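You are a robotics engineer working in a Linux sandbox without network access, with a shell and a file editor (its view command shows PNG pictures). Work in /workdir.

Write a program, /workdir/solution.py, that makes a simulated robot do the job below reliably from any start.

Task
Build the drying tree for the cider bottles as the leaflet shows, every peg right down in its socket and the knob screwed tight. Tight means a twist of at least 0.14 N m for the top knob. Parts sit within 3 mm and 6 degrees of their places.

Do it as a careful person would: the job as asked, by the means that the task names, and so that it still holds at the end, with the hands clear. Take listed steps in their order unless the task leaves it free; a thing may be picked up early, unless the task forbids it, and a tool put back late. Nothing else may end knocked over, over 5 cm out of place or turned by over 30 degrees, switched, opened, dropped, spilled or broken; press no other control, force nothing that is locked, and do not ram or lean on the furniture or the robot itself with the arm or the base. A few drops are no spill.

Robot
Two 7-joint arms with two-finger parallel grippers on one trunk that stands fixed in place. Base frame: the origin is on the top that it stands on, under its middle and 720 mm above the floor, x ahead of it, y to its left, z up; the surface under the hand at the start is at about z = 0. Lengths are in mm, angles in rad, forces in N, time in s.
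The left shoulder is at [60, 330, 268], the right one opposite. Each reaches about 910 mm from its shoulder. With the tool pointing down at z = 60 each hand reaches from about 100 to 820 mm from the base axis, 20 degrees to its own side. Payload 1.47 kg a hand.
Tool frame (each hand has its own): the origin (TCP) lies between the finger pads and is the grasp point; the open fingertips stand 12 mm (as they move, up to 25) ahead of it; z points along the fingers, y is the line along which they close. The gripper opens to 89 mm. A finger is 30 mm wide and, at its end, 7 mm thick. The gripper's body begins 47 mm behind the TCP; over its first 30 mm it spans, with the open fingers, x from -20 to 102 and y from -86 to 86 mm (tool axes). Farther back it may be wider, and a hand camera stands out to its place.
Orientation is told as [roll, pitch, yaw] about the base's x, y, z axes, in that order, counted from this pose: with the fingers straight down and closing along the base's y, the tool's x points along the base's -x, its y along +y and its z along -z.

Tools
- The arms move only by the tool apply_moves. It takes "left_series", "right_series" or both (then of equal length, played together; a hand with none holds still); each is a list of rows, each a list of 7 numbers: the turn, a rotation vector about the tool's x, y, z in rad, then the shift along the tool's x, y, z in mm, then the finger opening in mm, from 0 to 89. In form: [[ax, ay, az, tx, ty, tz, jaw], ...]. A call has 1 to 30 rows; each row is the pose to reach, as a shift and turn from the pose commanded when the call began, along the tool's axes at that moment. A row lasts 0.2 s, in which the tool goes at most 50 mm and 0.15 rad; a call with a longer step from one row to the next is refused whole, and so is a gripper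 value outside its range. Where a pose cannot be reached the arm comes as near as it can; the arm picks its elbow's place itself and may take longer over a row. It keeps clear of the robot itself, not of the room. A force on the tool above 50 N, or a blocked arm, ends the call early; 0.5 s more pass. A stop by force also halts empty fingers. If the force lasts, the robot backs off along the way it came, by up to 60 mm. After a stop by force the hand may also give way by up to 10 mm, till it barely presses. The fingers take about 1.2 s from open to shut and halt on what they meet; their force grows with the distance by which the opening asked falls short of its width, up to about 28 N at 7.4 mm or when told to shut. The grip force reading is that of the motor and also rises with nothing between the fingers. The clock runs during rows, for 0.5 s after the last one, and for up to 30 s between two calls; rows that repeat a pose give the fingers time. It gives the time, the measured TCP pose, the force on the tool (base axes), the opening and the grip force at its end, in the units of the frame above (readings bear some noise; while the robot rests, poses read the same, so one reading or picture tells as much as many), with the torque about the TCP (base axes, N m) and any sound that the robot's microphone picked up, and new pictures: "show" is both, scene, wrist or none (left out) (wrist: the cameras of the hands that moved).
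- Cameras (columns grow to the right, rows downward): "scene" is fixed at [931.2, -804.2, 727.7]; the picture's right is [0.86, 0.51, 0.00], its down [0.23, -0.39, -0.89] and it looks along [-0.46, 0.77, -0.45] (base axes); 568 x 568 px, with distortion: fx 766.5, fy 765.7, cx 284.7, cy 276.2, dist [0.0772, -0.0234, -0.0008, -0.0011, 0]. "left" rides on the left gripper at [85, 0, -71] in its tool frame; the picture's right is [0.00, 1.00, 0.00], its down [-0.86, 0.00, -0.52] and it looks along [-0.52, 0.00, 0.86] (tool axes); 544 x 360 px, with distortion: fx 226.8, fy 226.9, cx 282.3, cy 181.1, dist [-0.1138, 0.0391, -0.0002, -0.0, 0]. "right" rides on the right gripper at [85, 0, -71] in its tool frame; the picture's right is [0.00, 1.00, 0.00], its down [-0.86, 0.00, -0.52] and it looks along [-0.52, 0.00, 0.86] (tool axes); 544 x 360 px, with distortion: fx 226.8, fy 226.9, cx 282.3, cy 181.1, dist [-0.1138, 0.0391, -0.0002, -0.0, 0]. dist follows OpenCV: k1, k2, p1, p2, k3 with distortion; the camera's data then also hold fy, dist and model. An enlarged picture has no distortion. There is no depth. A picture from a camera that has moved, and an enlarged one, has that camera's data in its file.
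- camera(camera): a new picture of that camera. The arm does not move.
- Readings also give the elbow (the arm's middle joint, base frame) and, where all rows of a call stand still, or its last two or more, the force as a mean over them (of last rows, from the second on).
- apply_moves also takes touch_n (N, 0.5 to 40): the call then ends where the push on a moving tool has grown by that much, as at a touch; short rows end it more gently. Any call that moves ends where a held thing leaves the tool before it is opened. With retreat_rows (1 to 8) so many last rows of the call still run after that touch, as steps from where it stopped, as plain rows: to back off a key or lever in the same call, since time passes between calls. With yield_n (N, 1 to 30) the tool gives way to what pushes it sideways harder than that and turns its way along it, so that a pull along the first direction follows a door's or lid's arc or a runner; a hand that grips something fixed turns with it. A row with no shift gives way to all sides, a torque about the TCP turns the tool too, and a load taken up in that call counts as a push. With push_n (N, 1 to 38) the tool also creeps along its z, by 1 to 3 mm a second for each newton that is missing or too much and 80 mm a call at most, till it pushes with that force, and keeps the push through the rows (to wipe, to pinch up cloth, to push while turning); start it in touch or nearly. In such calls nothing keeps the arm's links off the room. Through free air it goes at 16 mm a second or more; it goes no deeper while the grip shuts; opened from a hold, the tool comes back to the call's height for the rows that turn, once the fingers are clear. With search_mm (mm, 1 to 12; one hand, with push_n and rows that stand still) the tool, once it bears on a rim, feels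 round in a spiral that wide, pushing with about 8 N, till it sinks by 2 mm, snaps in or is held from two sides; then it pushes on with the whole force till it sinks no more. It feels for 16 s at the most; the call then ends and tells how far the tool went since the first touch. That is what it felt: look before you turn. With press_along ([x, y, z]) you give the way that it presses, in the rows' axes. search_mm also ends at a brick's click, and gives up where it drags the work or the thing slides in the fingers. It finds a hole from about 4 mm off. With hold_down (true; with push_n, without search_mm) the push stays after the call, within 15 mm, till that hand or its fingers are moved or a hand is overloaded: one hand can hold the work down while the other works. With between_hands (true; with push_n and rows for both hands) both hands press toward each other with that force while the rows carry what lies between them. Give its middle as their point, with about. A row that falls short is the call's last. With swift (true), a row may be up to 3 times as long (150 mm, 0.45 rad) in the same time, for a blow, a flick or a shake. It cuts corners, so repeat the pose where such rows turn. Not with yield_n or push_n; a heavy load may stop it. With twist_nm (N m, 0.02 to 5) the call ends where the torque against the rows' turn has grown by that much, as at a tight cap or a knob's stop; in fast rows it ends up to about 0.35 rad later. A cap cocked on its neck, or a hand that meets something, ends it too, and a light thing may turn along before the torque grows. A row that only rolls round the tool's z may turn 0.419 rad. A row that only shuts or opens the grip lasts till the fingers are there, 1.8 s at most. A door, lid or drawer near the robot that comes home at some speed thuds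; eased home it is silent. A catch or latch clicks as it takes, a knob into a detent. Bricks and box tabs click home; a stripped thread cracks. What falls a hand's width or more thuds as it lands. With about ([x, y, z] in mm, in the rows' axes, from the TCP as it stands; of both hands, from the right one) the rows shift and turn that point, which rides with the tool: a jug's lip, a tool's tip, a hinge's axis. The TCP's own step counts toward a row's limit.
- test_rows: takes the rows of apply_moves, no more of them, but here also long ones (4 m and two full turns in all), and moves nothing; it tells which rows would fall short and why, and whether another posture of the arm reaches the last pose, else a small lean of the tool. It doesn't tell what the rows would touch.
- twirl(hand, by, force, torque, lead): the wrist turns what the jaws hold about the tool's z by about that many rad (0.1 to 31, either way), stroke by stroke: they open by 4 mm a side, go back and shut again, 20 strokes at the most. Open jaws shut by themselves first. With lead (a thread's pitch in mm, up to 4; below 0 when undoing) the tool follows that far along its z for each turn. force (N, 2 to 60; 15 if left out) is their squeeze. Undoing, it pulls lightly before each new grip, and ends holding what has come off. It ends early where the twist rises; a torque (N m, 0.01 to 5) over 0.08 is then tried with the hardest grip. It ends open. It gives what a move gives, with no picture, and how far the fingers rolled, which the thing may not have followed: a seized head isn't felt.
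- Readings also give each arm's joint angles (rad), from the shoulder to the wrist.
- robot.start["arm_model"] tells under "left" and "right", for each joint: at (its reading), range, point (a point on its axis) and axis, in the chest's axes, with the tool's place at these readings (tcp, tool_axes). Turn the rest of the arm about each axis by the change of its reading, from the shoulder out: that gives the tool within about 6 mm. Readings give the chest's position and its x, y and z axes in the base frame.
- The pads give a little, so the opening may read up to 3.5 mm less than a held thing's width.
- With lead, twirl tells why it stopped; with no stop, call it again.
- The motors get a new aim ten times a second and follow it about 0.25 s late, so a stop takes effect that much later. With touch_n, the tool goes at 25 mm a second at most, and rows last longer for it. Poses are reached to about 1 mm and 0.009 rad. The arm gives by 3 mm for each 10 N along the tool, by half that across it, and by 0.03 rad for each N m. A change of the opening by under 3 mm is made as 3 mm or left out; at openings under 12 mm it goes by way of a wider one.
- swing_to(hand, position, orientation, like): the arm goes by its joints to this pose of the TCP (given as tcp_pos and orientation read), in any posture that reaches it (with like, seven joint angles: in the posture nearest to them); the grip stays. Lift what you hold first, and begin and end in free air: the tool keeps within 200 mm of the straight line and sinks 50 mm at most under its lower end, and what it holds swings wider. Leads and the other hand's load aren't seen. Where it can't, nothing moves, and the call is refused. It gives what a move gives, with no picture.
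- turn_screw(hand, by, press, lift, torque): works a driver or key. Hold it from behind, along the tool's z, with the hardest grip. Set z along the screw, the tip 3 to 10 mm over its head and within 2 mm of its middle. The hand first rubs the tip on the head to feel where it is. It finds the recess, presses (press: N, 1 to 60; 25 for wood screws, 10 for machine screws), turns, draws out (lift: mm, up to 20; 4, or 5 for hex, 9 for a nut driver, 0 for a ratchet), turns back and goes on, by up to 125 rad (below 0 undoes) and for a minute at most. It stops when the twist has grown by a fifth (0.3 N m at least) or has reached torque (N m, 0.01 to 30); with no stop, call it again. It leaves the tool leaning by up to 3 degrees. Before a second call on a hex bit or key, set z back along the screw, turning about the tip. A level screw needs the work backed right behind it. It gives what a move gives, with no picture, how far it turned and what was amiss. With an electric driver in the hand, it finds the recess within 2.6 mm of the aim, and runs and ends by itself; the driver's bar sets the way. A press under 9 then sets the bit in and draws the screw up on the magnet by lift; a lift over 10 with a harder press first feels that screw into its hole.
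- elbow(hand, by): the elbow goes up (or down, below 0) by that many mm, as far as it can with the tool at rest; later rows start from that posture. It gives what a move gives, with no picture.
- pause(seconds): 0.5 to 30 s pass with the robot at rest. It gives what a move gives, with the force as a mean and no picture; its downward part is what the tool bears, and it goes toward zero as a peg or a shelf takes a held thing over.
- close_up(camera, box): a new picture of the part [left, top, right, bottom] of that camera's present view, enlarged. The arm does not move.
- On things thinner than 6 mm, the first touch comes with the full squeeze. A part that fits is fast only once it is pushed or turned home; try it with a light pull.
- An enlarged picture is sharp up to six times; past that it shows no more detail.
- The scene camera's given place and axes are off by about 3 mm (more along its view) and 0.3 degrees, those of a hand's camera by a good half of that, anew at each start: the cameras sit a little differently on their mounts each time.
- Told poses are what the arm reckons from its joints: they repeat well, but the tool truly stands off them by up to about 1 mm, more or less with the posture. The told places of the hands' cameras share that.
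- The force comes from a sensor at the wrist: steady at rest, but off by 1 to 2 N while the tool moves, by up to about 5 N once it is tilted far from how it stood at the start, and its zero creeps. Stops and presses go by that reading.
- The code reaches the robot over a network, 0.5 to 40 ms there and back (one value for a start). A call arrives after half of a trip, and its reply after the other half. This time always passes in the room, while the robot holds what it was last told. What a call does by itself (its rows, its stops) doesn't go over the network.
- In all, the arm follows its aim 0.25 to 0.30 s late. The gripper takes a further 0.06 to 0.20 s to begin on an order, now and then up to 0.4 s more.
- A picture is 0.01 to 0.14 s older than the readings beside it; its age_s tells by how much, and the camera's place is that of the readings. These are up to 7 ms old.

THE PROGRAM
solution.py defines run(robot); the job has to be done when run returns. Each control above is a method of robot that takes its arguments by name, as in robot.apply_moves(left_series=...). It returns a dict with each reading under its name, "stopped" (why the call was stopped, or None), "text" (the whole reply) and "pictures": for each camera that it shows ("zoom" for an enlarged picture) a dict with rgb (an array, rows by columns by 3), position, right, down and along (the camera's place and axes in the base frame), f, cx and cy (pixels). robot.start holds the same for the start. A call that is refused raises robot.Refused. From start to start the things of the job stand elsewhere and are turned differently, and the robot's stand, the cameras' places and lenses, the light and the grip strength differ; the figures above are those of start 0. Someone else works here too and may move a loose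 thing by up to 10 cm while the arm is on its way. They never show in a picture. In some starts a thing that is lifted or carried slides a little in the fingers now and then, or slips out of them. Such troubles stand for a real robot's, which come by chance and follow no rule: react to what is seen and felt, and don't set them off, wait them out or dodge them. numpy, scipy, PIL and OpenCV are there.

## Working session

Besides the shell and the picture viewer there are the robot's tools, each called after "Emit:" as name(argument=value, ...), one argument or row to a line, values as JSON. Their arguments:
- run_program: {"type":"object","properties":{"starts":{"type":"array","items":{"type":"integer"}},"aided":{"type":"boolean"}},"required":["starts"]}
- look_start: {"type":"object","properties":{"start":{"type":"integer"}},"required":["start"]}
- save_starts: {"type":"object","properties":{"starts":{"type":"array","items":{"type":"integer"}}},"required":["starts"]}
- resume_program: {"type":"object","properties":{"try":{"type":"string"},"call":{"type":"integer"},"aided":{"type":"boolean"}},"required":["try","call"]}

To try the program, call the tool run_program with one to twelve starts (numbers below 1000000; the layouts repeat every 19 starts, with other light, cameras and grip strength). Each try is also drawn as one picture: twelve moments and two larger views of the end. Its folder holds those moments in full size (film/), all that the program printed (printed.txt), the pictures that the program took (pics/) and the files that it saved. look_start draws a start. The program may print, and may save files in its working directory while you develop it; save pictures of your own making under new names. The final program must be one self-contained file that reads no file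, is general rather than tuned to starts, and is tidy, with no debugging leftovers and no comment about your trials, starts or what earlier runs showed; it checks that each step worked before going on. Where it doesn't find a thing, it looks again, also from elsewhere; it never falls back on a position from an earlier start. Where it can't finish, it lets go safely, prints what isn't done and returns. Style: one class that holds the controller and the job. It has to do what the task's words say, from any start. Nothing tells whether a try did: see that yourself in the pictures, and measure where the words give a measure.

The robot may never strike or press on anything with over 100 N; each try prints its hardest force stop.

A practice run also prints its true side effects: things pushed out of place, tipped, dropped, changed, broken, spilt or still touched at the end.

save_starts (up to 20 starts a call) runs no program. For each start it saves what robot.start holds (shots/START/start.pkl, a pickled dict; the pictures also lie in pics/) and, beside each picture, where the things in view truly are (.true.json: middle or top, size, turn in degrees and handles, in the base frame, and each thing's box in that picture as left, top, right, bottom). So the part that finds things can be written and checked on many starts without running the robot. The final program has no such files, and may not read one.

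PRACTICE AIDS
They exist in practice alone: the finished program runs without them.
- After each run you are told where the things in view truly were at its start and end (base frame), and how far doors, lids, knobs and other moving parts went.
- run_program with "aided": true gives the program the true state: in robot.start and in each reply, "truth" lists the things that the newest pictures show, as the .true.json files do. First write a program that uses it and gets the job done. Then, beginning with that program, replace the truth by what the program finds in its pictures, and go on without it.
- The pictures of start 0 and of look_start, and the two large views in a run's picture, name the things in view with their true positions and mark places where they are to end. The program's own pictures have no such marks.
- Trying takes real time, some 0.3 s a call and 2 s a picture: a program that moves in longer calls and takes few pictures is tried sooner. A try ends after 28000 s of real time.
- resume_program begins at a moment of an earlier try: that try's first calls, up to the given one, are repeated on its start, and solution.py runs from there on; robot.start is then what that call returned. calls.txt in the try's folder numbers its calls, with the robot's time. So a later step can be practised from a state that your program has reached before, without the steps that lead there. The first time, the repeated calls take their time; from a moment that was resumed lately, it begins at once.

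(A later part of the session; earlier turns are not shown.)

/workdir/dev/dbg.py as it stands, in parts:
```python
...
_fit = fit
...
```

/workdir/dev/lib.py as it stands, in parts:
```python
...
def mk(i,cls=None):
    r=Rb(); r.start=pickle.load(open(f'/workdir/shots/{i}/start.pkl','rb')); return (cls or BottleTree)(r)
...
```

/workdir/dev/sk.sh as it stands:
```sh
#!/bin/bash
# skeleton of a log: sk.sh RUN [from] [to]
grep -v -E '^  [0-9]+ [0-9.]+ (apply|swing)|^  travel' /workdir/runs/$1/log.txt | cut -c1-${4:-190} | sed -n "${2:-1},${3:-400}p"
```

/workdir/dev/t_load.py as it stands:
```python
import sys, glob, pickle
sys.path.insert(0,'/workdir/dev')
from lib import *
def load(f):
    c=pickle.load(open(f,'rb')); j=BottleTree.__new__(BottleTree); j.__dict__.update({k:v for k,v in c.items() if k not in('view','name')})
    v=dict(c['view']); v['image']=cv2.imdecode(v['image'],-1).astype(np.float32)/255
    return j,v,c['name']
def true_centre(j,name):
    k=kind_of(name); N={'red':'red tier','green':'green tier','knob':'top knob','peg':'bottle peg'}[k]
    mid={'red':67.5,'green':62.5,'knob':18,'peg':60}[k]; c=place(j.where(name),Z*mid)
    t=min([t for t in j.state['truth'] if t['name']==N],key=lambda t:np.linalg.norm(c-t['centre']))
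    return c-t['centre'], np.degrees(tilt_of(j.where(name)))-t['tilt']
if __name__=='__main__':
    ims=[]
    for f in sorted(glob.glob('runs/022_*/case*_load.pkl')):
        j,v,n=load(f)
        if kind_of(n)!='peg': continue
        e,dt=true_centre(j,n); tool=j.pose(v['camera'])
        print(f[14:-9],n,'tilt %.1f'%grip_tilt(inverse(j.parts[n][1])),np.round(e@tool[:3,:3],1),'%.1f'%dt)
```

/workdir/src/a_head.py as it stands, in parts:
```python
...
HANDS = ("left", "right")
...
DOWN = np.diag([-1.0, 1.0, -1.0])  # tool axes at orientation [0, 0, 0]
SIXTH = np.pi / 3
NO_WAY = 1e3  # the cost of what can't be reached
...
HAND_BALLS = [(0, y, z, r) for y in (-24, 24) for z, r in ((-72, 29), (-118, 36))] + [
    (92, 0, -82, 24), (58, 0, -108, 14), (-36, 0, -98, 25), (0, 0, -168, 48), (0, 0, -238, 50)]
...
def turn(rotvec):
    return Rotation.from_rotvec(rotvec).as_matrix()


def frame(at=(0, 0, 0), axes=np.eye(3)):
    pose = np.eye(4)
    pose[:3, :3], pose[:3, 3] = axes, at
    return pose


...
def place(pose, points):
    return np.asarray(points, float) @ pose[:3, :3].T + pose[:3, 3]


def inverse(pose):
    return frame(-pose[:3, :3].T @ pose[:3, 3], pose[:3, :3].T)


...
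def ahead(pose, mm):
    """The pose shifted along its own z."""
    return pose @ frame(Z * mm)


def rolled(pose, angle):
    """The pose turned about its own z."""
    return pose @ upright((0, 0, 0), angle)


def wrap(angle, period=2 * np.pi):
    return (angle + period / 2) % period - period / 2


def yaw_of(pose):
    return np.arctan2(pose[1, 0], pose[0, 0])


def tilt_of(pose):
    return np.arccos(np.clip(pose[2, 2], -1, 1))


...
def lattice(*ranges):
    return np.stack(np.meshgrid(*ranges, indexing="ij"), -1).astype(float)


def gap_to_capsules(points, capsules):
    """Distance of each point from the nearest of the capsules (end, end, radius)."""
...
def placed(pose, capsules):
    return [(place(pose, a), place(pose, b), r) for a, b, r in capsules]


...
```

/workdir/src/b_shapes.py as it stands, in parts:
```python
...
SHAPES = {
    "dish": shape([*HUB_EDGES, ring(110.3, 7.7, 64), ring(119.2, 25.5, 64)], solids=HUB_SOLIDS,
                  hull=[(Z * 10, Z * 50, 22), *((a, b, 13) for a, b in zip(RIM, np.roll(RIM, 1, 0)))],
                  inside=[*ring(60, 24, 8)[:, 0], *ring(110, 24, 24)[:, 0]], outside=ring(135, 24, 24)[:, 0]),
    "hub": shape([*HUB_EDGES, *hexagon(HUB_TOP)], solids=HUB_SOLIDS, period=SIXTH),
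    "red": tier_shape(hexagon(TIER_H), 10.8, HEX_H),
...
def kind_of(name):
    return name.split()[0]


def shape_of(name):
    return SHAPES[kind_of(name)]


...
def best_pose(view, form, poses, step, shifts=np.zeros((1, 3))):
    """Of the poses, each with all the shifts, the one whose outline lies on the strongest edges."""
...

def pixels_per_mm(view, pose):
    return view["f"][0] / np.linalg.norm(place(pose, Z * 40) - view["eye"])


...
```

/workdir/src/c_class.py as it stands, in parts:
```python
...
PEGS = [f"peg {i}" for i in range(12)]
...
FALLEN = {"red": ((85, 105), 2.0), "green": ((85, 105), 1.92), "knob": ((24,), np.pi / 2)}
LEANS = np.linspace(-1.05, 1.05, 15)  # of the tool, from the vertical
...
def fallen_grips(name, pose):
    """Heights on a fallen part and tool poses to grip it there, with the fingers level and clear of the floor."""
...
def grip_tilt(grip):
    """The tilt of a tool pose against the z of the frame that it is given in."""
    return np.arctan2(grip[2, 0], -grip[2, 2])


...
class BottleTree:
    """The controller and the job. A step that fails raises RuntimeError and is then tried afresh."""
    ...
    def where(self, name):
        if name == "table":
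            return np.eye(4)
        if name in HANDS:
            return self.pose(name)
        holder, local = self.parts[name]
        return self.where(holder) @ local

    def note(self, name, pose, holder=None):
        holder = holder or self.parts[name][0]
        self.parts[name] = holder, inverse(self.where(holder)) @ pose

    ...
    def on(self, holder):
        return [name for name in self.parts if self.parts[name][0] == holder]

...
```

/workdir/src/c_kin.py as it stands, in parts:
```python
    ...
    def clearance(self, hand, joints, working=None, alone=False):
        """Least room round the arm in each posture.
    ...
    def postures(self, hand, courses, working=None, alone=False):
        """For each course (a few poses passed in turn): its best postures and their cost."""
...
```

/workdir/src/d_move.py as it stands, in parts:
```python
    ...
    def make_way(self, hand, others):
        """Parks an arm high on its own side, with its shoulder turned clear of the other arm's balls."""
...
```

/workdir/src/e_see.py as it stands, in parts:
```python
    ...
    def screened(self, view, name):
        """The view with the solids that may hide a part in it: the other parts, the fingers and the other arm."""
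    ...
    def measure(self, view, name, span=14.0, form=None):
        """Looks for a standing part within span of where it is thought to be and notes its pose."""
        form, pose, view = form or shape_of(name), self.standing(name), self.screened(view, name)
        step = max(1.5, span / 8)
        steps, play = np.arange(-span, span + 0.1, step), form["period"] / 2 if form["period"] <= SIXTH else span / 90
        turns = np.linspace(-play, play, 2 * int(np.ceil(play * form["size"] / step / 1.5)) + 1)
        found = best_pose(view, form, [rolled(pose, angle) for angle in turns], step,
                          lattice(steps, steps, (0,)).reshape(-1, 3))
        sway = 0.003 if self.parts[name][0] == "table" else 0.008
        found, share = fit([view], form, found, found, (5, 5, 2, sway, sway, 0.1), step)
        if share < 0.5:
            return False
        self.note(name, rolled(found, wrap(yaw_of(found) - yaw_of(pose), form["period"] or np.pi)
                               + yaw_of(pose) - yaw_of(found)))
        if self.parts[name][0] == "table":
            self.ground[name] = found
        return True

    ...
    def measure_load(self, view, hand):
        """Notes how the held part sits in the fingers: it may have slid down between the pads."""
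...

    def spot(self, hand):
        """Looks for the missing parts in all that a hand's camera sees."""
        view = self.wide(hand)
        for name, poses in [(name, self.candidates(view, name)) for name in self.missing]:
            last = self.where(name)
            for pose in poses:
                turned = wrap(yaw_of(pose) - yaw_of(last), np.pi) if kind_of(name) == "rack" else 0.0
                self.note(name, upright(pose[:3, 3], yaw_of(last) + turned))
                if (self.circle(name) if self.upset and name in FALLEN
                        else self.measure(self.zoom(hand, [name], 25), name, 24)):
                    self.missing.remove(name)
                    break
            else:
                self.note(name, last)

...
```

```bash
cd /workdir && dev/sk.sh 027_start32 1 400 150 | grep -v -E 'measure dish|mount|calibrate|inspect' | head -60; echo ----; dev/sk.sh 027_start21 1 400 150 | grep -v -E 'measure dish|mount|calibrate|inspect' | tail -32 | head -22
```

```text
0 t=0.0 find ('left', 'right')
  3 measure knob True share 0.87 [462.25 565.7   -0.18] yaw 11.9 moved [17.25 -4.3  -0.18] err [-2.76 -3.3  -0.18] yaw 0.9 tilt 0.0/0
  4 measure rack 0 True share 0.82 [223.76 534.04   0.56] yaw -94.1 moved [-1.24  4.04  0.56] 
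  5 measure rack 1 True share 0.87 [223.76 533.97   0.57] yaw -94.1 moved [-1.24  3.97  0.57] 
  7 measure red True share 0.90 [462.71  32.03   0.75] yaw 18.2 moved [-7.29  2.03  0.75] err [-1.41 -0.89  0.25] yaw 0.2 tilt 0.1/0
  8 measure green False share 0.27 [ 975. -145.    0.] yaw 0.0 moved [0. 0. 0.] err [ 492.  -610.    -0.5] yaw 29.0 tilt 0.0/0
  12 measure green True share 0.96 [486.07 466.09   1.19] yaw -29.4 moved [ -3.93 -13.91   1.19] err [2.94 1.07 0.69] yaw -0.4 tilt 0.1/0
38 t=47.7 put_tier red
38 t=47.7 take red
38 t=47.7 fetch red right 0.0
  44 measure red True share 0.87 [464.09  33.03   0.21] yaw 18.4 moved [ 1.39  1.01 -0.54] err [ 0.07 -0.08 -0.29] yaw 0.4 tilt 0.1/0
  46 measure red True share 0.88 [464.14  33.03  -0.05] yaw 18.4 moved [ 0.05 -0.01 -0.26] err [ 0.08 -0.12 -0.55] yaw 0.4 tilt 0.1/0
DROP red lift [465.12  32.26 140.05]
53 SLIP the red slipped out of the right hand  0.0
right_grasp_force: 22.0
right_joint angles: [0.719, 0.239, 0.014, 1.721, -0.005, 1.182, -0.108]
right_elbow: [149.8, -250.2, 540.1]
right joints allow a turn about the tool's z of: [3.142, -2.967]
chest position: [0.0, -0.0, 268.0]
chest axes: [[1.0, 0.0, 0.0], [0.0, 1.0, 0.0], [0.0, 0.0, 1.0]]
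53 FAIL in put_tier: the red slipped out of the right hand
53 t=70.5 back_out
55 t=73.5 find
56 t=73.5 circle red
  fit_fallen 1 red [390. -60.  25.] share 0.91 [409.58 -21.33  59.39] tilt 110
  circle True [409.58 -21.33  59.39] err [ 0.12 -0.22 -0.12] yaw 2.4 tilt 110.4/110 {'red'}
68 t=89.4 put_tier red
68 t=89.4 take red
68 t=89.4 pick_up red
80 t=136.3 set_down left red
83 t=146.1 release left red table
85 t=149.2 find
86 t=149.2 circle red
  fit_fallen 2 red [460.  40.  25.] share 0.92 [483.91  65.55  59.72] tilt 110
  circle True [483.91  65.55  59.72] err [ 0.   -1.08  0.19] yaw -0.3 tilt 110.4/110 {'red'}
94 t=161.9 pick_up red
101 t=198.9 set_down left red
104 t=208.8 release left red table
106 t=211.9 find
107 t=211.9 circle red
  fit_fallen 3 red [420.  95.  25.] share 0.91 [422.85 124.09  59.53] tilt 110
  circle True [422.85 124.09  59.53] err [-0.17 -1.18  0.02] yaw 2.1 tilt 110.4/110 {'red'}
115 t=223.4 pick_up red
122 t=260.8 set_down left red
125 t=270.3 release left red table
127 t=273.5 find
128 t=273.5 circle red
  fit_fallen 4 red [385. 155.  25.] share 0.91 [363.91 175.86  58.81] tilt 110
  circle True [363.91 175.86  58.81] err [ 0.13 -0.67 -0.51] yaw -29.4 tilt 110.2/110 {'red'}
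136 t=284.9 pick_up red
143 t=322.2 set_down left red
148 t=336.6 release left red table
150 t=339.7 find
151 t=339.7 circle red
  fit_fallen 5 red [475.  45.  25.] share 0.91 [464.71  31.49   0.44] tilt 0
  161 measure red True share 0.87 [464.8   31.2    0.28] yaw -90.3 moved [ 0.09 -0.28 -0.16] err [-0.22 -0.76 -0.22] yaw -0.3 tilt 0.0/0
  circle True [464.8   31.2    0.28] err [-0.22 -0.76 -0.22] yaw -0.3 tilt 0.0/0 set()
161 t=351.3 fetch red right 0.0
  168 measure red True share 0.88 [465.08  32.08   0.13] yaw -89.9 moved [ 0.29  0.87 -0.15] err [-0.01 -0.03 -0.37] yaw 0.1 tilt 0.1/0
  170 measure red True share 0.84 [464.85  32.47  -0.21] yaw -89.9 moved [-0.24  0.39 -0.35] err [-0.27  0.31 -0.71] yaw 0.1 tilt 0.2/0
----
109 t=215.0 pick_up green
110 FAIL in pick_up: the left arm finds no free way
110 FAIL in take: the left arm finds no free way
110 FAIL in put_tier: the left arm finds no free way
110 t=216.3 back_out
110 t=216.3 put_tier green
110 t=216.3 take green
110 t=216.3 pick_up green
111 FAIL in pick_up: the left arm finds no free way
111 FAIL in take: the left arm finds no free way
111 FAIL in put_tier: the left arm finds no free way
111 t=217.6 back_out
111 t=217.6 put_tier green
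111 t=217.6 take green
111 t=217.6 pick_up green
112 FAIL in pick_up: the left arm finds no free way
112 FAIL in take: the left arm finds no free way
112 FAIL in put_tier: the left arm finds no free way
112 t=218.9 back_out
112 t=218.9 put_tier green
112 t=218.9 take green
112 t=218.9 pick_up green
```

```bash
cd /workdir && grep -n -A28 'fetch red' runs/027_start28/log.txt | sed -n '/fetch red/,$p' | tail -32 | cut -c1-200
```

```text
82-chest position: [0.1, 0.0, 268.0]
83-chest axes: [[1.0, 0.0, 0.0], [0.0, 1.0, 0.0], [0.0, 0.0, 1.0]]
--
102:71 t=97.0 fetch red left 0.0
103-  72 126.0 apply l  [300.4, 570.2, 420.2] [-0.004, 0.0, -2.356] F [0.3, -0.3, 0.0] w 88.8 0.0 
104-  73 129.1 swing r  [300.6, -570.8, 419.9] [0.0, -0.003, 2.356] F [0.4, -0.3, -0.2] w 88.8 0.1 
105-  travel right cost -55.0 posture off 0.03
106-  74 131.9 swing l  [291.2, -147.4, 179.3] [-0.005, -0.003, 2.222] F [0.1, -1.0, -0.4] w 88.8 0.2 
107-  travel left cost 0.0 posture off 0.05
108-  75 132.8 apply l  [292.6, -146.1, 180.7] [0.0, -0.002, 2.222] F [0.2, 0.0, -0.2] w 88.8 0.0 
109-  76 measure red True share 0.90 [ 293.19 -146.34    0.07] yaw -112.7 moved [ 1.33 -0.21  0.18] err [ 1.12  0.63 -0.43] yaw 0.3 tilt 0.1/0
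110-  77 134.3 apply l  [293.6, -146.6, 140.0] [0.0, -0.002, 2.222] F [0.2, -0.2, -0.1] w 88.8 0.1 
111-  78 measure red True share 0.86 [ 293.05 -146.49   -0.06] yaw -112.7 moved [-0.13 -0.15 -0.13] err [ 0.95  0.52 -0.56] yaw 0.3 tilt 0.1/0
112-  79 135.5 apply l  [292.0, -146.1, 134.2] [0.0, -0.002, 2.22] F [0.3, -0.1, 0.0] w 88.8 0.0 
113-  80 137.8 apply l {'touch_n': 6} [293.1, -146.3, 94.9] [0.0, 0.008, 2.22] F [0.1, -0.3, 0.1] w 88.8 0.0 
114-  81 139.7 apply l  [292.9, -146.3, 95.4] [0.0, 0.008, 2.22] F [0.0, -0.3, 0.1] w 42.0 27.0 
115-  82 141.1 apply l  [293.0, -146.5, 130.4] [0.0, 0.008, 2.22] F [0.0, -0.1, -1.4] w 41.6 27.2 
116-  83 142.6 apply l  [293.4, -146.6, 235.3] [0.0, 0.008, 2.22] F [0.1, -0.2, -1.4] w 41.6 26.9 
117-83 t=142.6 bring left red dish
118-  84 144.8 swing l  [358.2, 84.3, 200.1] [0.0, 0.005, 2.101] F [0.2, -0.2, -1.3] w 41.6 27.2 
119-  travel left cost 0.6 posture off 0.0
120-  85 146.5 apply l  [357.6, 85.4, 198.3] [0.0, 0.005, 2.101] F [-0.1, -0.1, -1.2] w 41.6 26.8 
121-  86 load red  shares [0.4  0.39] slid [ 0. -0. -0.] [0. 0. 0.] err [0.68 0.34 2.34] yaw -4.5 tilt 0.1/0
122-  86 measure dish True share 0.93 [358.65  85.14   0.16] yaw -29.4 moved [0.91 0.17 0.08] err [1.63 1.14 0.16] yaw -0.4 tilt 0.0/0
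123-  87 147.8 apply l  [357.8, 85.7, 173.8] [0.0, 0.007, 2.11] F [-0.1, 0.1, -1.4] w 41.6 26.8 
124-87 t=147.8 push_down left 10
125-  88 150.2 apply l {'touch_n': 10} [358.8, 84.3, 163.1] [0.005, 0.01, 2.108] F [0.4, -0.6, -0.2] w 41.6 27.0 ['stopped in row 10 (left hand): TOUCH']
126-  short 17.5
127-  89 167.3 apply l {'push_n': 10, 'search_mm': 4} [357.0, 84.5, 162.5] [0.002, 0.014, 2.038] F [-1.6, -1.1, 7.0] w 40.8 24.4 ['the left tool went since the first touch: [-2.0, 0.1, -0.7]']
128-89 FAIL in put_tier: the red does not go into its place
129-89 t=167.3 back_out
130-  90 168.7 apply l  [357.3, 86.4, 195.0] [0.004, 0.0, 2.116] F [0.1, -0.3, -1.4] w 40.8 24.1 
```

```bash
cd /workdir && sed -n 84,101p runs/027_start28/log.txt | cut -c1-170; ls runs/027_start28 | head -30
```

```text
61 FAIL in put_tier: the red slipped out of the left hand
61 t=81.6 back_out
61 t=81.6 find
62 t=81.6 circle red
  63 85.5 swing l  [300.1, 570.3, 420.5] [-0.004, 0.002, -2.355] F [0.2, -0.2, -0.1] w 0.0 22.6 
  travel left cost -55.0 posture off 0.02
  64 87.1 swing r  [251.5, -169.8, 259.8] [0.007, -0.002, -2.622] F [0.3, -0.1, -0.3] w 88.8 0.0 
  travel right cost 0.0 posture off 0.01
  65 88.0 apply r  [251.8, -170.1, 259.9] [0.001, 0.0, -2.618] F [0.0, -0.3, 0.0] w 88.8 0.1 
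  68 91.5 swing r  [240.4, -144.5, 259.5] [0.004, -0.002, 0.0] F [0.1, -0.5, 0.0] w 88.8 0.0 
  travel right cost 1.9 posture off 0.01
  70 97.0 swing r  [290.3, -194.9, 260.0] [0.0, -0.004, 1.569] F [-0.2, -0.1, -0.1] w 88.8 0.0 
  travel right cost 2.9 posture off 0.04
  fit_fallen 1 red [ 290. -145.   25.] share 0.81 [ 291.82 -145.82   -1.09] tilt 0
  71 measure red True share 0.83 [ 291.86 -146.13   -0.12] yaw -112.8 moved [ 0.04 -0.31  0.97] err [-0.05  0.69 -0.62] yaw 0.2 tilt 0.2/0
  circle True [ 291.86 -146.13   -0.12] err [-0.05  0.69 -0.62] yaw 0.2 tilt 0.2/0 set()
71 t=97.0 put_tier red
71 t=97.0 take red
calls.txt
case004_miss.pkl
case005_miss.pkl
case086_load.pkl
case095_load.pkl
case104_load.pkl
case113_load.pkl
case121_load.pkl
case129_load.pkl
case135_load.pkl
fall01_red.jpg
fall01_red.pkl
film
film.png
log.txt
pics
printed.txt
solution.py
state000.pkl
state044.pkl
state061.pkl
state071.pkl
state090.pkl
state099.pkl
state108.pkl
state116.pkl
state124.pkl
state132.pkl
```

```bash
cd /workdir && cat dev/t_load2.py | head -30; ls runs/*/case*_load.pkl | cut -d/ -f2 | sort | uniq -c | tr '\n' ' '; ls runs/027_start21/*.jpg runs/027_start20/*.jpg runs/027_start21/state* runs/027_start20/state* | cut -d/ -f2- | tr '\n' ' '; sed -n '/set_down/,$p' runs/027_start20/log.txt | grep -n -E 'set_down|FAIL|fit_fallen|pick_up' | head -20
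```

```text
exec(open('/workdir/dev/t_load.py').read().split("if __name__")[0])
def measure_load(self, view, hand):
    name, = self.on(hand)
    form, pose, solids = shape_of(name), self.where(name), self.screens(view, name)
    anchor = self.pose(hand) @ frame(axes=turn(Y * -grip_tilt(inverse(self.parts[name][1]))))
    spread = (0.5, 0.5, 2, 0.004, 0.008, 0.02)
    found, share = fit(view, form, pose, anchor, spread, solids, 1.5)
    poses = [anchor @ nudge((0, 0, down, 0, angle, 0)) @ inverse(anchor) @ pose for down in range(4, 38, 2) for angle in (0,)]
    slid = best_pose(view, form, poses, np.zeros((1,3)), solids, 2.0)
    slid, its_share = fit(view, form, slid, anchor, spread, solids, 1.5)
    return anchor, found, share, slid, its_share
fs=sorted(glob.glob('runs/022_*/case*_load.pkl'))+sorted(glob.glob('runs/023_*/case*_slid.pkl'))
rows=[]
for f in fs:
    j,v,n=load(f); h=v['camera']; P0=j.where(n); out=[]
    for s in (0,6,24):
        j.note(n,ahead(P0,s)); a,p1,s1,p2,s2=measure_load(j,v,h)
        e=lambda p:(p[:3,3]-P0[:3,3])@a[:3,:3]
        out+=[s1,s2,*e(p1),*e(p2)]
    j.note(n,P0); rows.append((f[5:-9],n,np.array(out),true_centre(j,n)[0]@a[:3,:3]))
pickle.dump(rows,open('tmp/rows.pkl','wb'))
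for k in ('peg','red','green','knob'):
    R=np.array([r[2] for r in rows if kind_of(r[1])==k and r[0][:3]=='022']); print(k,len(R))
    for i,s in enumerate((0,6,24)):
        B=R[:,8*i:8*i+8]; print(' ',s,'s1',np.percentile(B[:,0],(0,10,50,100)),'s2',np.percentile(B[:,1],(0,10,50,100)),'d',np.percentile(B[:,1]-B[:,0],(0,10,50,100)),'e1',abs(B[:,2:5]).max(0),'e2',np.percentile(abs(B[:,5:8]),90,axis=0),abs(B[:,5:8]).max(0))
for r in rows[-3:]: print(r[0],r[1],r[2][:8],r[3])
     17 022_start19      19 022_start20      17 022_start22      17 022_start23      17 022_start24       1 022_start32       1 027_start19       2 027_start20       1 027_start21       1 027_start24       7 027_start28       2 027_start32 027_start20/fall01_red.jpg 027_start20/fall02_green.jpg 027_start20/fall03_knob.jpg 027_start20/state000.pkl 027_start20/state040.pkl 027_start20/state058.pkl 027_start20/state060.pkl 027_start20/state070.pkl 027_start20/state090.pkl 027_start20/state103.pkl 027_start20/state105.pkl 027_start20/state114.pkl 027_start20/state136.pkl 027_start20/state150.pkl 027_start20/state169.pkl 027_start20/state178.pkl 027_start20/state185.pkl 027_start20/state186.pkl 027_start20/state187.pkl 027_start20/state188.pkl 027_start20/state189.pkl 027_start20/state190.pkl 027_start20/state191.pkl 027_start21/fall01_red.jpg 027_start21/fall02_green.jpg 027_start21/state000.pkl 027_start21/state038.pkl 027_start21/state052.pkl 027_start21/state054.pkl 027_start21/state064.pkl 027_start21/state084.pkl 027_start21/state098.pkl 027_start21/state107.pkl 027_start21/state108.pkl 027_start21/state109.pkl 027_start21/state110.pkl 027_start21/state111.pkl 027_start21/state112.pkl 027_start21/state113.pkl 1:150 t=261.1 set_down left knob
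34:169 FAIL in put_knob: the knob slipped out of the left hand
45:  fit_fallen 3 knob [620. 390.  25.] share 0.79 [616.24 386.48  35.54] tilt 180
49:178 t=303.2 pick_up knob
58:185 t=329.6 set_down left knob
59:185 FAIL in set_down: the left arm finds no free way
60:185 FAIL in take: the left arm finds no free way
61:185 FAIL in put_knob: the left arm finds no free way
66:186 t=334.1 set_down left knob
67:186 FAIL in set_down: the left arm finds no free way
68:186 FAIL in take: the left arm finds no free way
69:186 FAIL in put_knob: the left arm finds no free way
74:187 t=338.0 set_down left knob
75:187 FAIL in set_down: the left arm finds no free way
76:187 FAIL in take: the left arm finds no free way
77:187 FAIL in put_knob: the left arm finds no free way
82:188 t=342.0 set_down left knob
83:188 FAIL in set_down: the left arm finds no free way
84:188 FAIL in take: the left arm finds no free way
85:188 FAIL in put_knob: the left arm finds no free way
```

```bash
cd /workdir && cp -r src old/src_027 && python - <<'E'
import re
p='src/e_see.py'; s=open(p).read()
old=s[s.index("    def measure_load("):s.index("    def spot(")]
new='''    def measure_load(self, view, hand):
        """Notes how the held part sits in the fingers: it may have slid down or turned between the pads."""
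        name, = self.on(hand)
        form, pose, view = shape_of(name), self.where(name), self.screened(view, name)
        anchor = self.pose(hand) @ frame(axes=turn(-Y * grip_tilt(inverse(self.parts[name][1]))))
        slid = best_pose(view, form, turned_copies(form, pose, 2.0), 2.0, -np.arange(0, 38, 2)[:, None] * pose[:3, 2])
        pose, share = fit([view], form, pose, anchor, (0.5, 0.5, 2, 0.004, 0.008, 0.02), 1.5)
        slid, its_share = fit([view], form, slid, anchor, (0.5, 0.5, 2, 0.004, 0.008, 0.1), 1.5)
        if its_share > share + 0.1:
            self.note(name, slid)
        elif share > 0.45:
            self.note(name, pose)

'''
s=s.replace(old,new)
old=s[s.index("        steps, play = np.arange(-span"):s.index("        sway = 0.003")]
new='''        steps = np.arange(-span, span + 0.1, step)
        play = form["period"] / 2 if form["period"] <= SIXTH else span / 90
        found = best_pose(view, form, turned_copies(form, pose, step, play), step, lattice(steps, steps, (0,)).reshape(-1, 3))
'''
s=s.replace(old,new)
s=s.replace('turned_copies(form, pose, 2.0)','turned_copies(form, pose, 2.0, form["period"] / 2)')
open(p,'w').write(s)
p='src/b_shapes.py'; s=open(p).read()
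s=s.replace('''def pixels_per_mm(''','''def turned_copies(form, pose, step, play):
    """The pose rolled by up to play either way, in turns that move the shape's rim by about a step."""
    count = 2 * int(np.ceil(play * form["size"] / step / 1.5)) + 1
    return [rolled(pose, angle) for angle in np.linspace(-play, play, count)]


def pixels_per_mm(''')
open(p,'w').write(s)
E
cat dev/t_load.py | head -20
cat > dev/t_load3.py <<'E'
exec(open('/workdir/dev/lib.py').read())
def load(f):
    c=pickle.load(open(f,'rb')); j=BottleTree.__new__(BottleTree); j.__dict__.update({k:v for k,v in c.items() if k in('jaw','mount','missing','parts','ground','at_work','state','arms')})
    v=c['view']; v=dict(v,image=cv2.imdecode(v['image'],-1).astype(np.float32)/255)
    if 'pose' not in v: v['pose']=frame(v['eye'],v['axes'])
    return j,v,c['name']
SH=[]; _fit=fit
def fit(*a):
    r=_fit(*a); SH.append(r[1]); return r
rows={}
for f in sorted(glob.glob('runs/02[2789]_*/case*_load.pkl')+glob.glob('runs/03*/case*_load.pkl')):
    j,v,n=load(f); h=v['camera']; P0=j.where(n); j.measure_load(v,h); P1=j.where(n); k=kind_of(n); d=inverse(P0)@P1; s0=SH[-2:]
    if k!='peg': print(f[5:-9],n,np.array(s0),d[:3,3],'%.1f'%np.degrees(yaw_of(d)),end=' | ')
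    for s,y in ((6,0),(24,0),(3,0.1),(12,-0.3)):
        j.note(n,rolled(ahead(P1,s),y)); j.measure_load(v,h); e=inverse(P1)@j.where(n)
        rows.setdefault((k,s,y),[]).append([*e[:3,3],np.degrees(wrap(yaw_of(e),shape_of(n)['period'] or 1e-6))])
        if k!='peg': print('%.1f/%.1f'%(np.linalg.norm(e[:3,3]),rows[k,s,y][-1][3]),end=' ')
    if k!='peg': print()
    else: rows.setdefault(('peg0',),[]).append([*d[:3,3],s0[1]-s0[0]])
for k,r in rows.items():
    if 'peg' in k[0]: print(k,len(r),np.percentile(abs(np.array(r)),90,axis=0),abs(np.array(r)).max(0))
E
OMP_NUM_THREADS=1 python dev/t_load3.py
```

```text
import sys, glob, pickle
sys.path.insert(0,'/workdir/dev')
from lib import *
def load(f):
    c=pickle.load(open(f,'rb')); j=BottleTree.__new__(BottleTree); j.__dict__.update({k:v for k,v in c.items() if k not in('view','name')})
    v=dict(c['view']); v['image']=cv2.imdecode(v['image'],-1).astype(np.float32)/255
    return j,v,c['name']
def true_centre(j,name):
    k=kind_of(name); N={'red':'red tier','green':'green tier','knob':'top knob','peg':'bottle peg'}[k]
    mid={'red':67.5,'green':62.5,'knob':18,'peg':60}[k]; c=place(j.where(name),Z*mid)
    t=min([t for t in j.state['truth'] if t['name']==N],key=lambda t:np.linalg.norm(c-t['centre']))
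    return c-t['centre'], np.degrees(tilt_of(j.where(name)))-t['tilt']
if __name__=='__main__':
    ims=[]
    for f in sorted(glob.glob('runs/022_*/case*_load.pkl')):
        j,v,n=load(f)
        if kind_of(n)!='peg': continue
        e,dt=true_centre(j,n); tool=j.pose(v['camera'])
        print(f[14:-9],n,'tilt %.1f'%grip_tilt(inverse(j.parts[n][1])),np.round(e@tool[:3,:3],1),'%.1f'%dt)
022_start19/case056 red [0.76 0.76] [ 0.5  -0.36  0.14] -0.1 | 0.1/0.0 0.1/0.0 0.1/0.0 0.1/0.0 
022_start19/case217 green [0.53 0.54] [ 0.26  0.24 -0.61] -0.2 | 2.0/-0.3 2.0/-0.3 2.9/6.1 2.4/0.5 
022_start19/case238 knob [0.83 0.83] [-0.69 -0.75 -0.24] 0.1 | 0.0/0.2 0.0/0.2 0.0/0.1 0.0/0.1 
022_start20/case057 red [0.71 0.71] [ 0.51 -1.06 -0.14] 0.3 | 0.2/0.2 0.2/0.2 0.6/-0.1 0.2/0.2 
022_start20/case231 green [0.82 0.83] [-0.    0.76  0.17] -0.1 | 0.1/-0.0 0.1/-0.0 0.1/-0.1 0.1/-0.0 
022_start20/case268 knob [0.75 0.78] [-0.28 -0.   -0.56] 0.1 | 0.1/0.2 0.0/-0.6 0.1/0.0 0.1/-0.0 
022_start22/case057 red [0.73 0.74] [ 0.07  0.59 -0.12] -0.1 | 0.3/-0.1 0.3/-0.1 1.3/-0.0 0.3/0.0 
022_start22/case210 green [0.88 0.88] [-0.24 -0.29 -0.15] -0.0 | 0.1/0.0 0.1/0.0 0.1/0.0 0.0/0.0 
022_start22/case230 knob [0.84 0.85] [-0.28 -0.57 -0.22] -0.3 | 0.0/-0.3 0.0/-0.3 0.4/4.8 0.0/-0.4 
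022_start23/case078 red [0.78 0.77] [ 0.14 -0.08 -0.52] -0.1 | 0.0/-0.0 0.0/-0.0 0.3/-0.0 0.0/0.0 
022_start23/case238 green [0.89 0.89] [ 0.58 -0.51 -0.37] -0.0 | 0.0/-0.0 0.0/-0.0 0.0/-0.0 0.0/-0.0 
022_start23/case261 knob [0.84 0.85] [-0.15 -0.83 -0.68] -0.2 | 0.2/0.2 0.2/0.2 0.2/-0.2 0.2/-0.2 
022_start24/case062 red [0.3  0.78] [ -0.98  -0.02 -25.9 ] -0.3 | 0.2/-0.0 0.2/-0.0 0.2/-0.0 0.2/0.0 
022_start24/case071 red [0.33 0.77] [  1.8   -1.15 -25.37] -0.1 | 0.3/-0.1 0.3/-0.1 0.3/-0.1 0.3/-0.1 
022_start24/case073 red [0.46 0.54] [-0.21 -0.15 -0.23] -0.0 | 4.7/-0.2 4.7/-0.2 3.1/-0.5 4.7/0.5 
022_start24/case075 red [0.68 0.77] [ 0.3   0.3  -0.27] 0.1 | 0.3/0.0 0.3/0.0 1.0/0.0 1.0/0.0 
022_start24/case224 green [0.84 0.85] [ 0.09 -0.83 -0.08] -0.0 | 0.0/0.0 0.0/0.0 0.0/0.0 0.0/0.0 
022_start24/case263 knob [0.83 0.81] [-0.47 -0.08 -0.52] -0.2 | 0.1/-0.3 0.1/-0.3 0.4/4.5 0.1/-0.4 
022_start32/case055 red [0.51 0.79] [ 0.67 -0.12 -2.27] 4.3 | 0.1/0.1 0.1/0.1 0.1/0.1 0.1/0.1 
027_start19/case098 red [0.75 0.74] [ 0.04  0.23 -0.01] 0.1 | 0.1/0.1 0.1/0.1 0.6/0.0 0.1/0.1 
027_start20/case085 red [0.6  0.61] [-0.56 -0.78 -0.01] 0.2 | 0.2/-0.1 0.2/-0.1 0.9/-0.2 0.2/0.1 
027_start20/case131 green [0.92 0.92] [-0.3   0.04  0.01] -0.0 | 0.0/-0.0 0.0/-0.0 0.0/-0.0 0.0/-0.0 
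027_start21/case079 red [0.49 0.45] [-0.25 -0.75  0.17] -0.4 | 2.3/-0.2 0.5/-0.1 1.0/-0.0 2.1/-1.3 
027_start24/case117 red [0.76 0.75] [-0.79 -0.19  0.1 ] -0.0 | 0.1/0.0 0.1/0.0 0.1/0.0 0.1/0.0 
027_start28/case086 red [0.39 0.74] [-0.61  0.4  -1.79] 4.7 | 0.1/-0.1 0.1/-0.1 0.2/-0.1 0.1/-0.1 
027_start28/case095 red [0.35 0.75] [-0.26  1.19 -1.15] 13.2 | 0.3/-0.2 0.3/-0.2 0.3/-0.2 0.3/-0.2 
027_start28/case104 red [0.43 0.71] [ 0.43 -0.11  0.18] 14.9 | 0.1/0.0 0.1/0.0 0.1/0.0 0.1/0.0 
027_start28/case113 red [0.34 0.41] [0. 0. 0.] -0.0 | 2.5/15.0 2.5/15.0 2.9/15.2 2.4/15.0 
027_start28/case121 red [0.44 0.53] [0. 0. 0.] -0.0 | 2.4/14.9 2.4/14.9 2.6/14.8 2.4/14.2 
027_start28/case129 red [0.37 0.53] [ 0.22 -0.29 -0.01] 14.8 | 0.4/0.1 0.4/0.1 1.9/0.1 0.1/0.2 
027_start28/case135 red [0.39 0.52] [0.29 0.47 0.11] 14.9 | 2.7/-0.0 2.7/-0.0 2.4/-0.1 2.7/-0.0 
027_start32/case180 red [0.73 0.74] [-0.07  0.09  0.43] 0.1 | 0.0/-0.0 0.0/-0.0 0.1/-0.0 0.0/-0.0 
027_start32/case226 green [0.89 0.89] [-1.07  0.18 -0.05] -0.1 | 0.0/0.0 0.0/0.0 0.1/0.0 0.0/0.0 
('peg', 6, 0) 69 [0.39 0.21 0.79 0.  ] [1.93 2.51 6.45 0.  ]
('peg', 24, 0) 69 [0.17 0.13 0.39 0.  ] [ 0.64  1.12 24.73  0.  ]
('peg', 3, 0.1) 69 [0.53 0.6  2.81 0.  ] [1.6  1.15 3.58 0.  ]
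('peg', 12, -0.3) 69 [0.19 0.15 0.39 0.  ] [ 0.44  0.79 12.54  0.  ]
('peg0',) 69 [0.92 0.89 0.76 0.01] [1.4  1.67 1.4  0.07]
```

```bash
cd /workdir && python - <<'E'
p='src/e_see.py'; s=open(p).read()
s=s.replace("if its_share > share + 0.1:","if its_share > share + (0.1 if name in PEGS else 0.03):")
open(p,'w').write(s)
E
sed -n '/178 t=303.2/,/185 FAIL in set/p' runs/027_start20/log.txt | cut -c1-170; grep -n -B3 -A6 'fit_fallen 2' runs/027_start21/log.txt | cut -c1-170
```

```text
178 t=303.2 put_knob
178 t=303.2 take knob
178 t=303.2 pick_up knob
  179 315.9 apply l  [497.8, 342.0, 259.9] [0.002, -0.002, 2.096] F [-0.2, 0.3, 0.0] w 58.9 0.1 
  180 320.9 swing l  [650.2, 331.6, 91.4] [0.0, 0.752, -1.015] F [-1.1, 0.3, 1.0] w 58.9 0.0 
  travel left cost 39.3 posture off 0.04
  181 321.8 apply l  [636.2, 354.5, 64.7] [-0.002, 0.752, -1.017] F [-0.9, 0.1, 1.2] w 58.9 0.1 
  182 324.6 apply l {'touch_n': 5} [620.0, 380.7, 28.8] [0.007, 0.747, -1.012] F [-1.0, -0.1, 1.0] w 58.9 0.1 
  183 326.7 apply l  [620.0, 380.7, 28.8] [0.007, 0.747, -1.011] F [-0.9, 0.1, 1.2] w 36.8 22.6 
  184 328.0 apply l  [619.8, 380.7, 53.5] [0.007, 0.747, -1.011] F [-1.0, 0.4, 0.7] w 36.8 22.9 
  185 329.6 apply l  [659.8, 317.3, 134.8] [0.007, 0.747, -1.011] F [-0.9, 0.2, 0.7] w 36.8 22.5 
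185 t=329.6 set_down left knob
185 FAIL in set_down: the left arm finds no free way
160-  travel left cost 2.0 posture off 0.01
161-  106 191.8 swing l  [320.0, 165.2, 260.0] [0.0, 0.003, 1.569] F [-0.2, -0.3, 0.5] w 88.7 0.1 
162-  travel left cost 2.3 posture off 0.02
163:  fit_fallen 2 green [450. 145.  25.] share 0.86 [493.36 148.73  59.74] tilt 106
164-  circle True [493.36 148.73  59.74] err [-1.18 -0.44  0.12] yaw -0.2 tilt 106.4/106 {'green'}
165-107 t=191.8 put_tier green
166-107 t=191.8 take green
167-107 t=191.8 pick_up green
168-  108 213.7 apply l  [320.1, 165.1, 260.1] [-0.002, 0.003, 1.571] F [-0.2, -0.3, 0.4] w 63.9 0.1 
169-108 FAIL in pick_up: the left arm finds no free way
```

View /workdir/runs/027_start21/fall02_green.jpg

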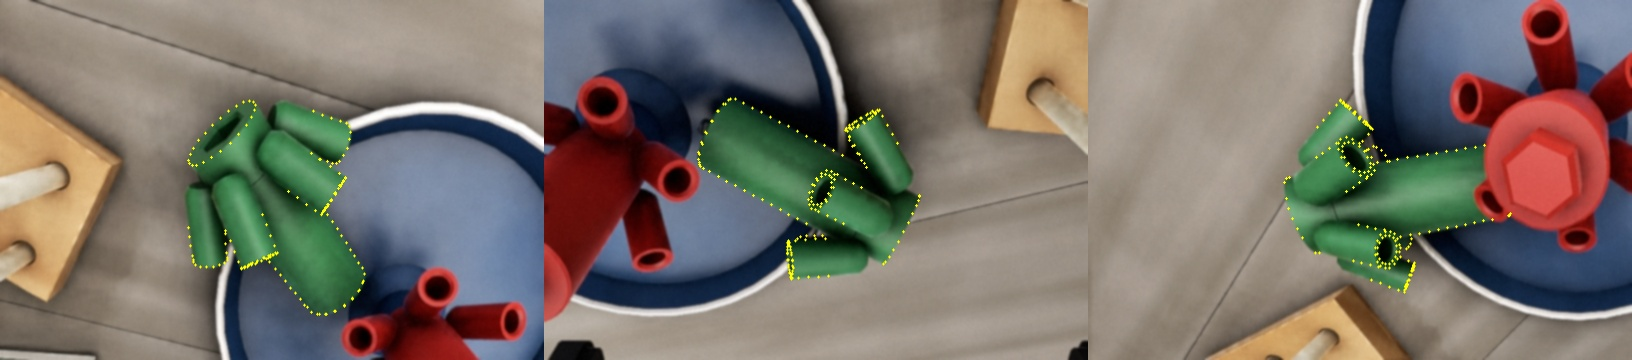

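```bash
cd /workdir && cat > dev/simlib.py <<'E'
exec(open('/workdir/dev/t_plan.py').read().split('for i in map')[0])
def from_state(run,start,n,cls=S):
    j=mk(start%19,cls); j.notes=[]; j.n=j.sw=0; j.__dict__.update(pickle.load(open(f'/workdir/runs/{run}_start{start}/state{n:03d}.pkl','rb'))); return j
def park(j,h):
    w=j.at_work; j.at_work=h; j.make_way(h,[]); j.at_work=w
E
cat > dev/x6.py <<'E'
exec(open('/workdir/dev/simlib.py').read())
j=from_state('027',21,107); name='green'; park(j,'left'); park(j,'right'); pose=j.where(name); form=SHAPES[name]
FALLEN['green']=((70,85,105),1.92)
heights,tools=zip(*fallen_grips(name,pose)); courses=[[ahead(t,-85),t] for t in tools]; tilts=np.array([tilt_of(inverse(pose)@t) for t in tools])
balls=np.array(HAND_BALLS); room=(gap_to_capsules(np.array([place(t,balls[:,:3]) for t in tools]),placed(pose,form['hull']))-balls[:,3]).min(1)
j.jaw=dict(left=64,right=64)
for h in HANDS:
    q,c=j.postures(h,courses,name,alone=True)
    cl=np.array([j.clearance(h,q[:,i],name if i else None,True) for i in (0,1)]).T
    for i in np.argsort(c+NO_WAY*(room<0))[:4]: print(h,heights[i],'tilt %.0f'%np.degrees(tilts[i]),'cost %.0f'%c[i],'room %.0f'%room[i],cl[i],tools[i][:3,3],tools[i][:3,2])
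j=from_state('027',20,185); name='knob'; hand='left'; held=j.parts[name][1]
print('tilt in hand',np.degrees(tilt_of(held)),grip_tilt(inverse(held)),[ (round(l,2),np.degrees(tilt_of(frame(axes=turn(Y*l)@DOWN@held[:3,:3]))).round()) for l in LEANS])
E
OMP_NUM_THREADS=1 python dev/x6.py
```

```text
left 70 tilt 74 cost 6 room -1 [25.13 11.09] [426.68 140.7   50.01] [ 0.  0. -1.]
left 105 tilt 56 cost 6 room -6 [14.19 10.98] [396.27 137.04  39.7 ] [-0.29 -0.04 -0.96]
left 85 tilt 65 cost 10 room -4 [19.81  7.61] [413.87 139.16  45.67] [-0.15 -0.02 -0.99]
left 70 tilt 65 cost 11 room -5 [22.87  7.23] [428.16 140.88  49.9 ] [-0.15 -0.02 -0.99]
right 70 tilt 74 cost 6 room -1 [25.13 11.09] [426.68 140.7   50.01] [ 0.  0. -1.]
right 105 tilt 56 cost 6 room -6 [14.19 10.98] [396.27 137.04  39.7 ] [-0.29 -0.04 -0.96]
right 85 tilt 65 cost 10 room -4 [19.81  7.61] [413.87 139.16  45.67] [-0.15 -0.02 -0.99]
right 70 tilt 65 cost 11 room -5 [22.87  7.23] [428.16 140.88  49.9 ] [-0.15 -0.02 -0.99]
tilt in hand 42.56255029781673 -2.3987504089502076 [(np.float64(-1.05), np.float64(77.0)), (np.float64(-0.9), np.float64(86.0)), (np.float64(-0.75), np.float64(94.0)), (np.float64(-0.6), np.float64(103.0)), (np.float64(-0.45), np.float64(112.0)), (np.float64(-0.3), np.float64(120.0)), (np.float64(-0.15), np.float64(129.0)), (np.float64(0.0), np.float64(137.0)), (np.float64(0.15), np.float64(146.0)), (np.float64(0.3), np.float64(155.0)), (np.float64(0.45), np.float64(163.0)), (np.float64(0.6), np.float64(172.0)), (np.float64(0.75), np.float64(179.0)), (np.float64(0.9), np.float64(171.0)), (np.float64(1.05), np.float64(162.0))]
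```

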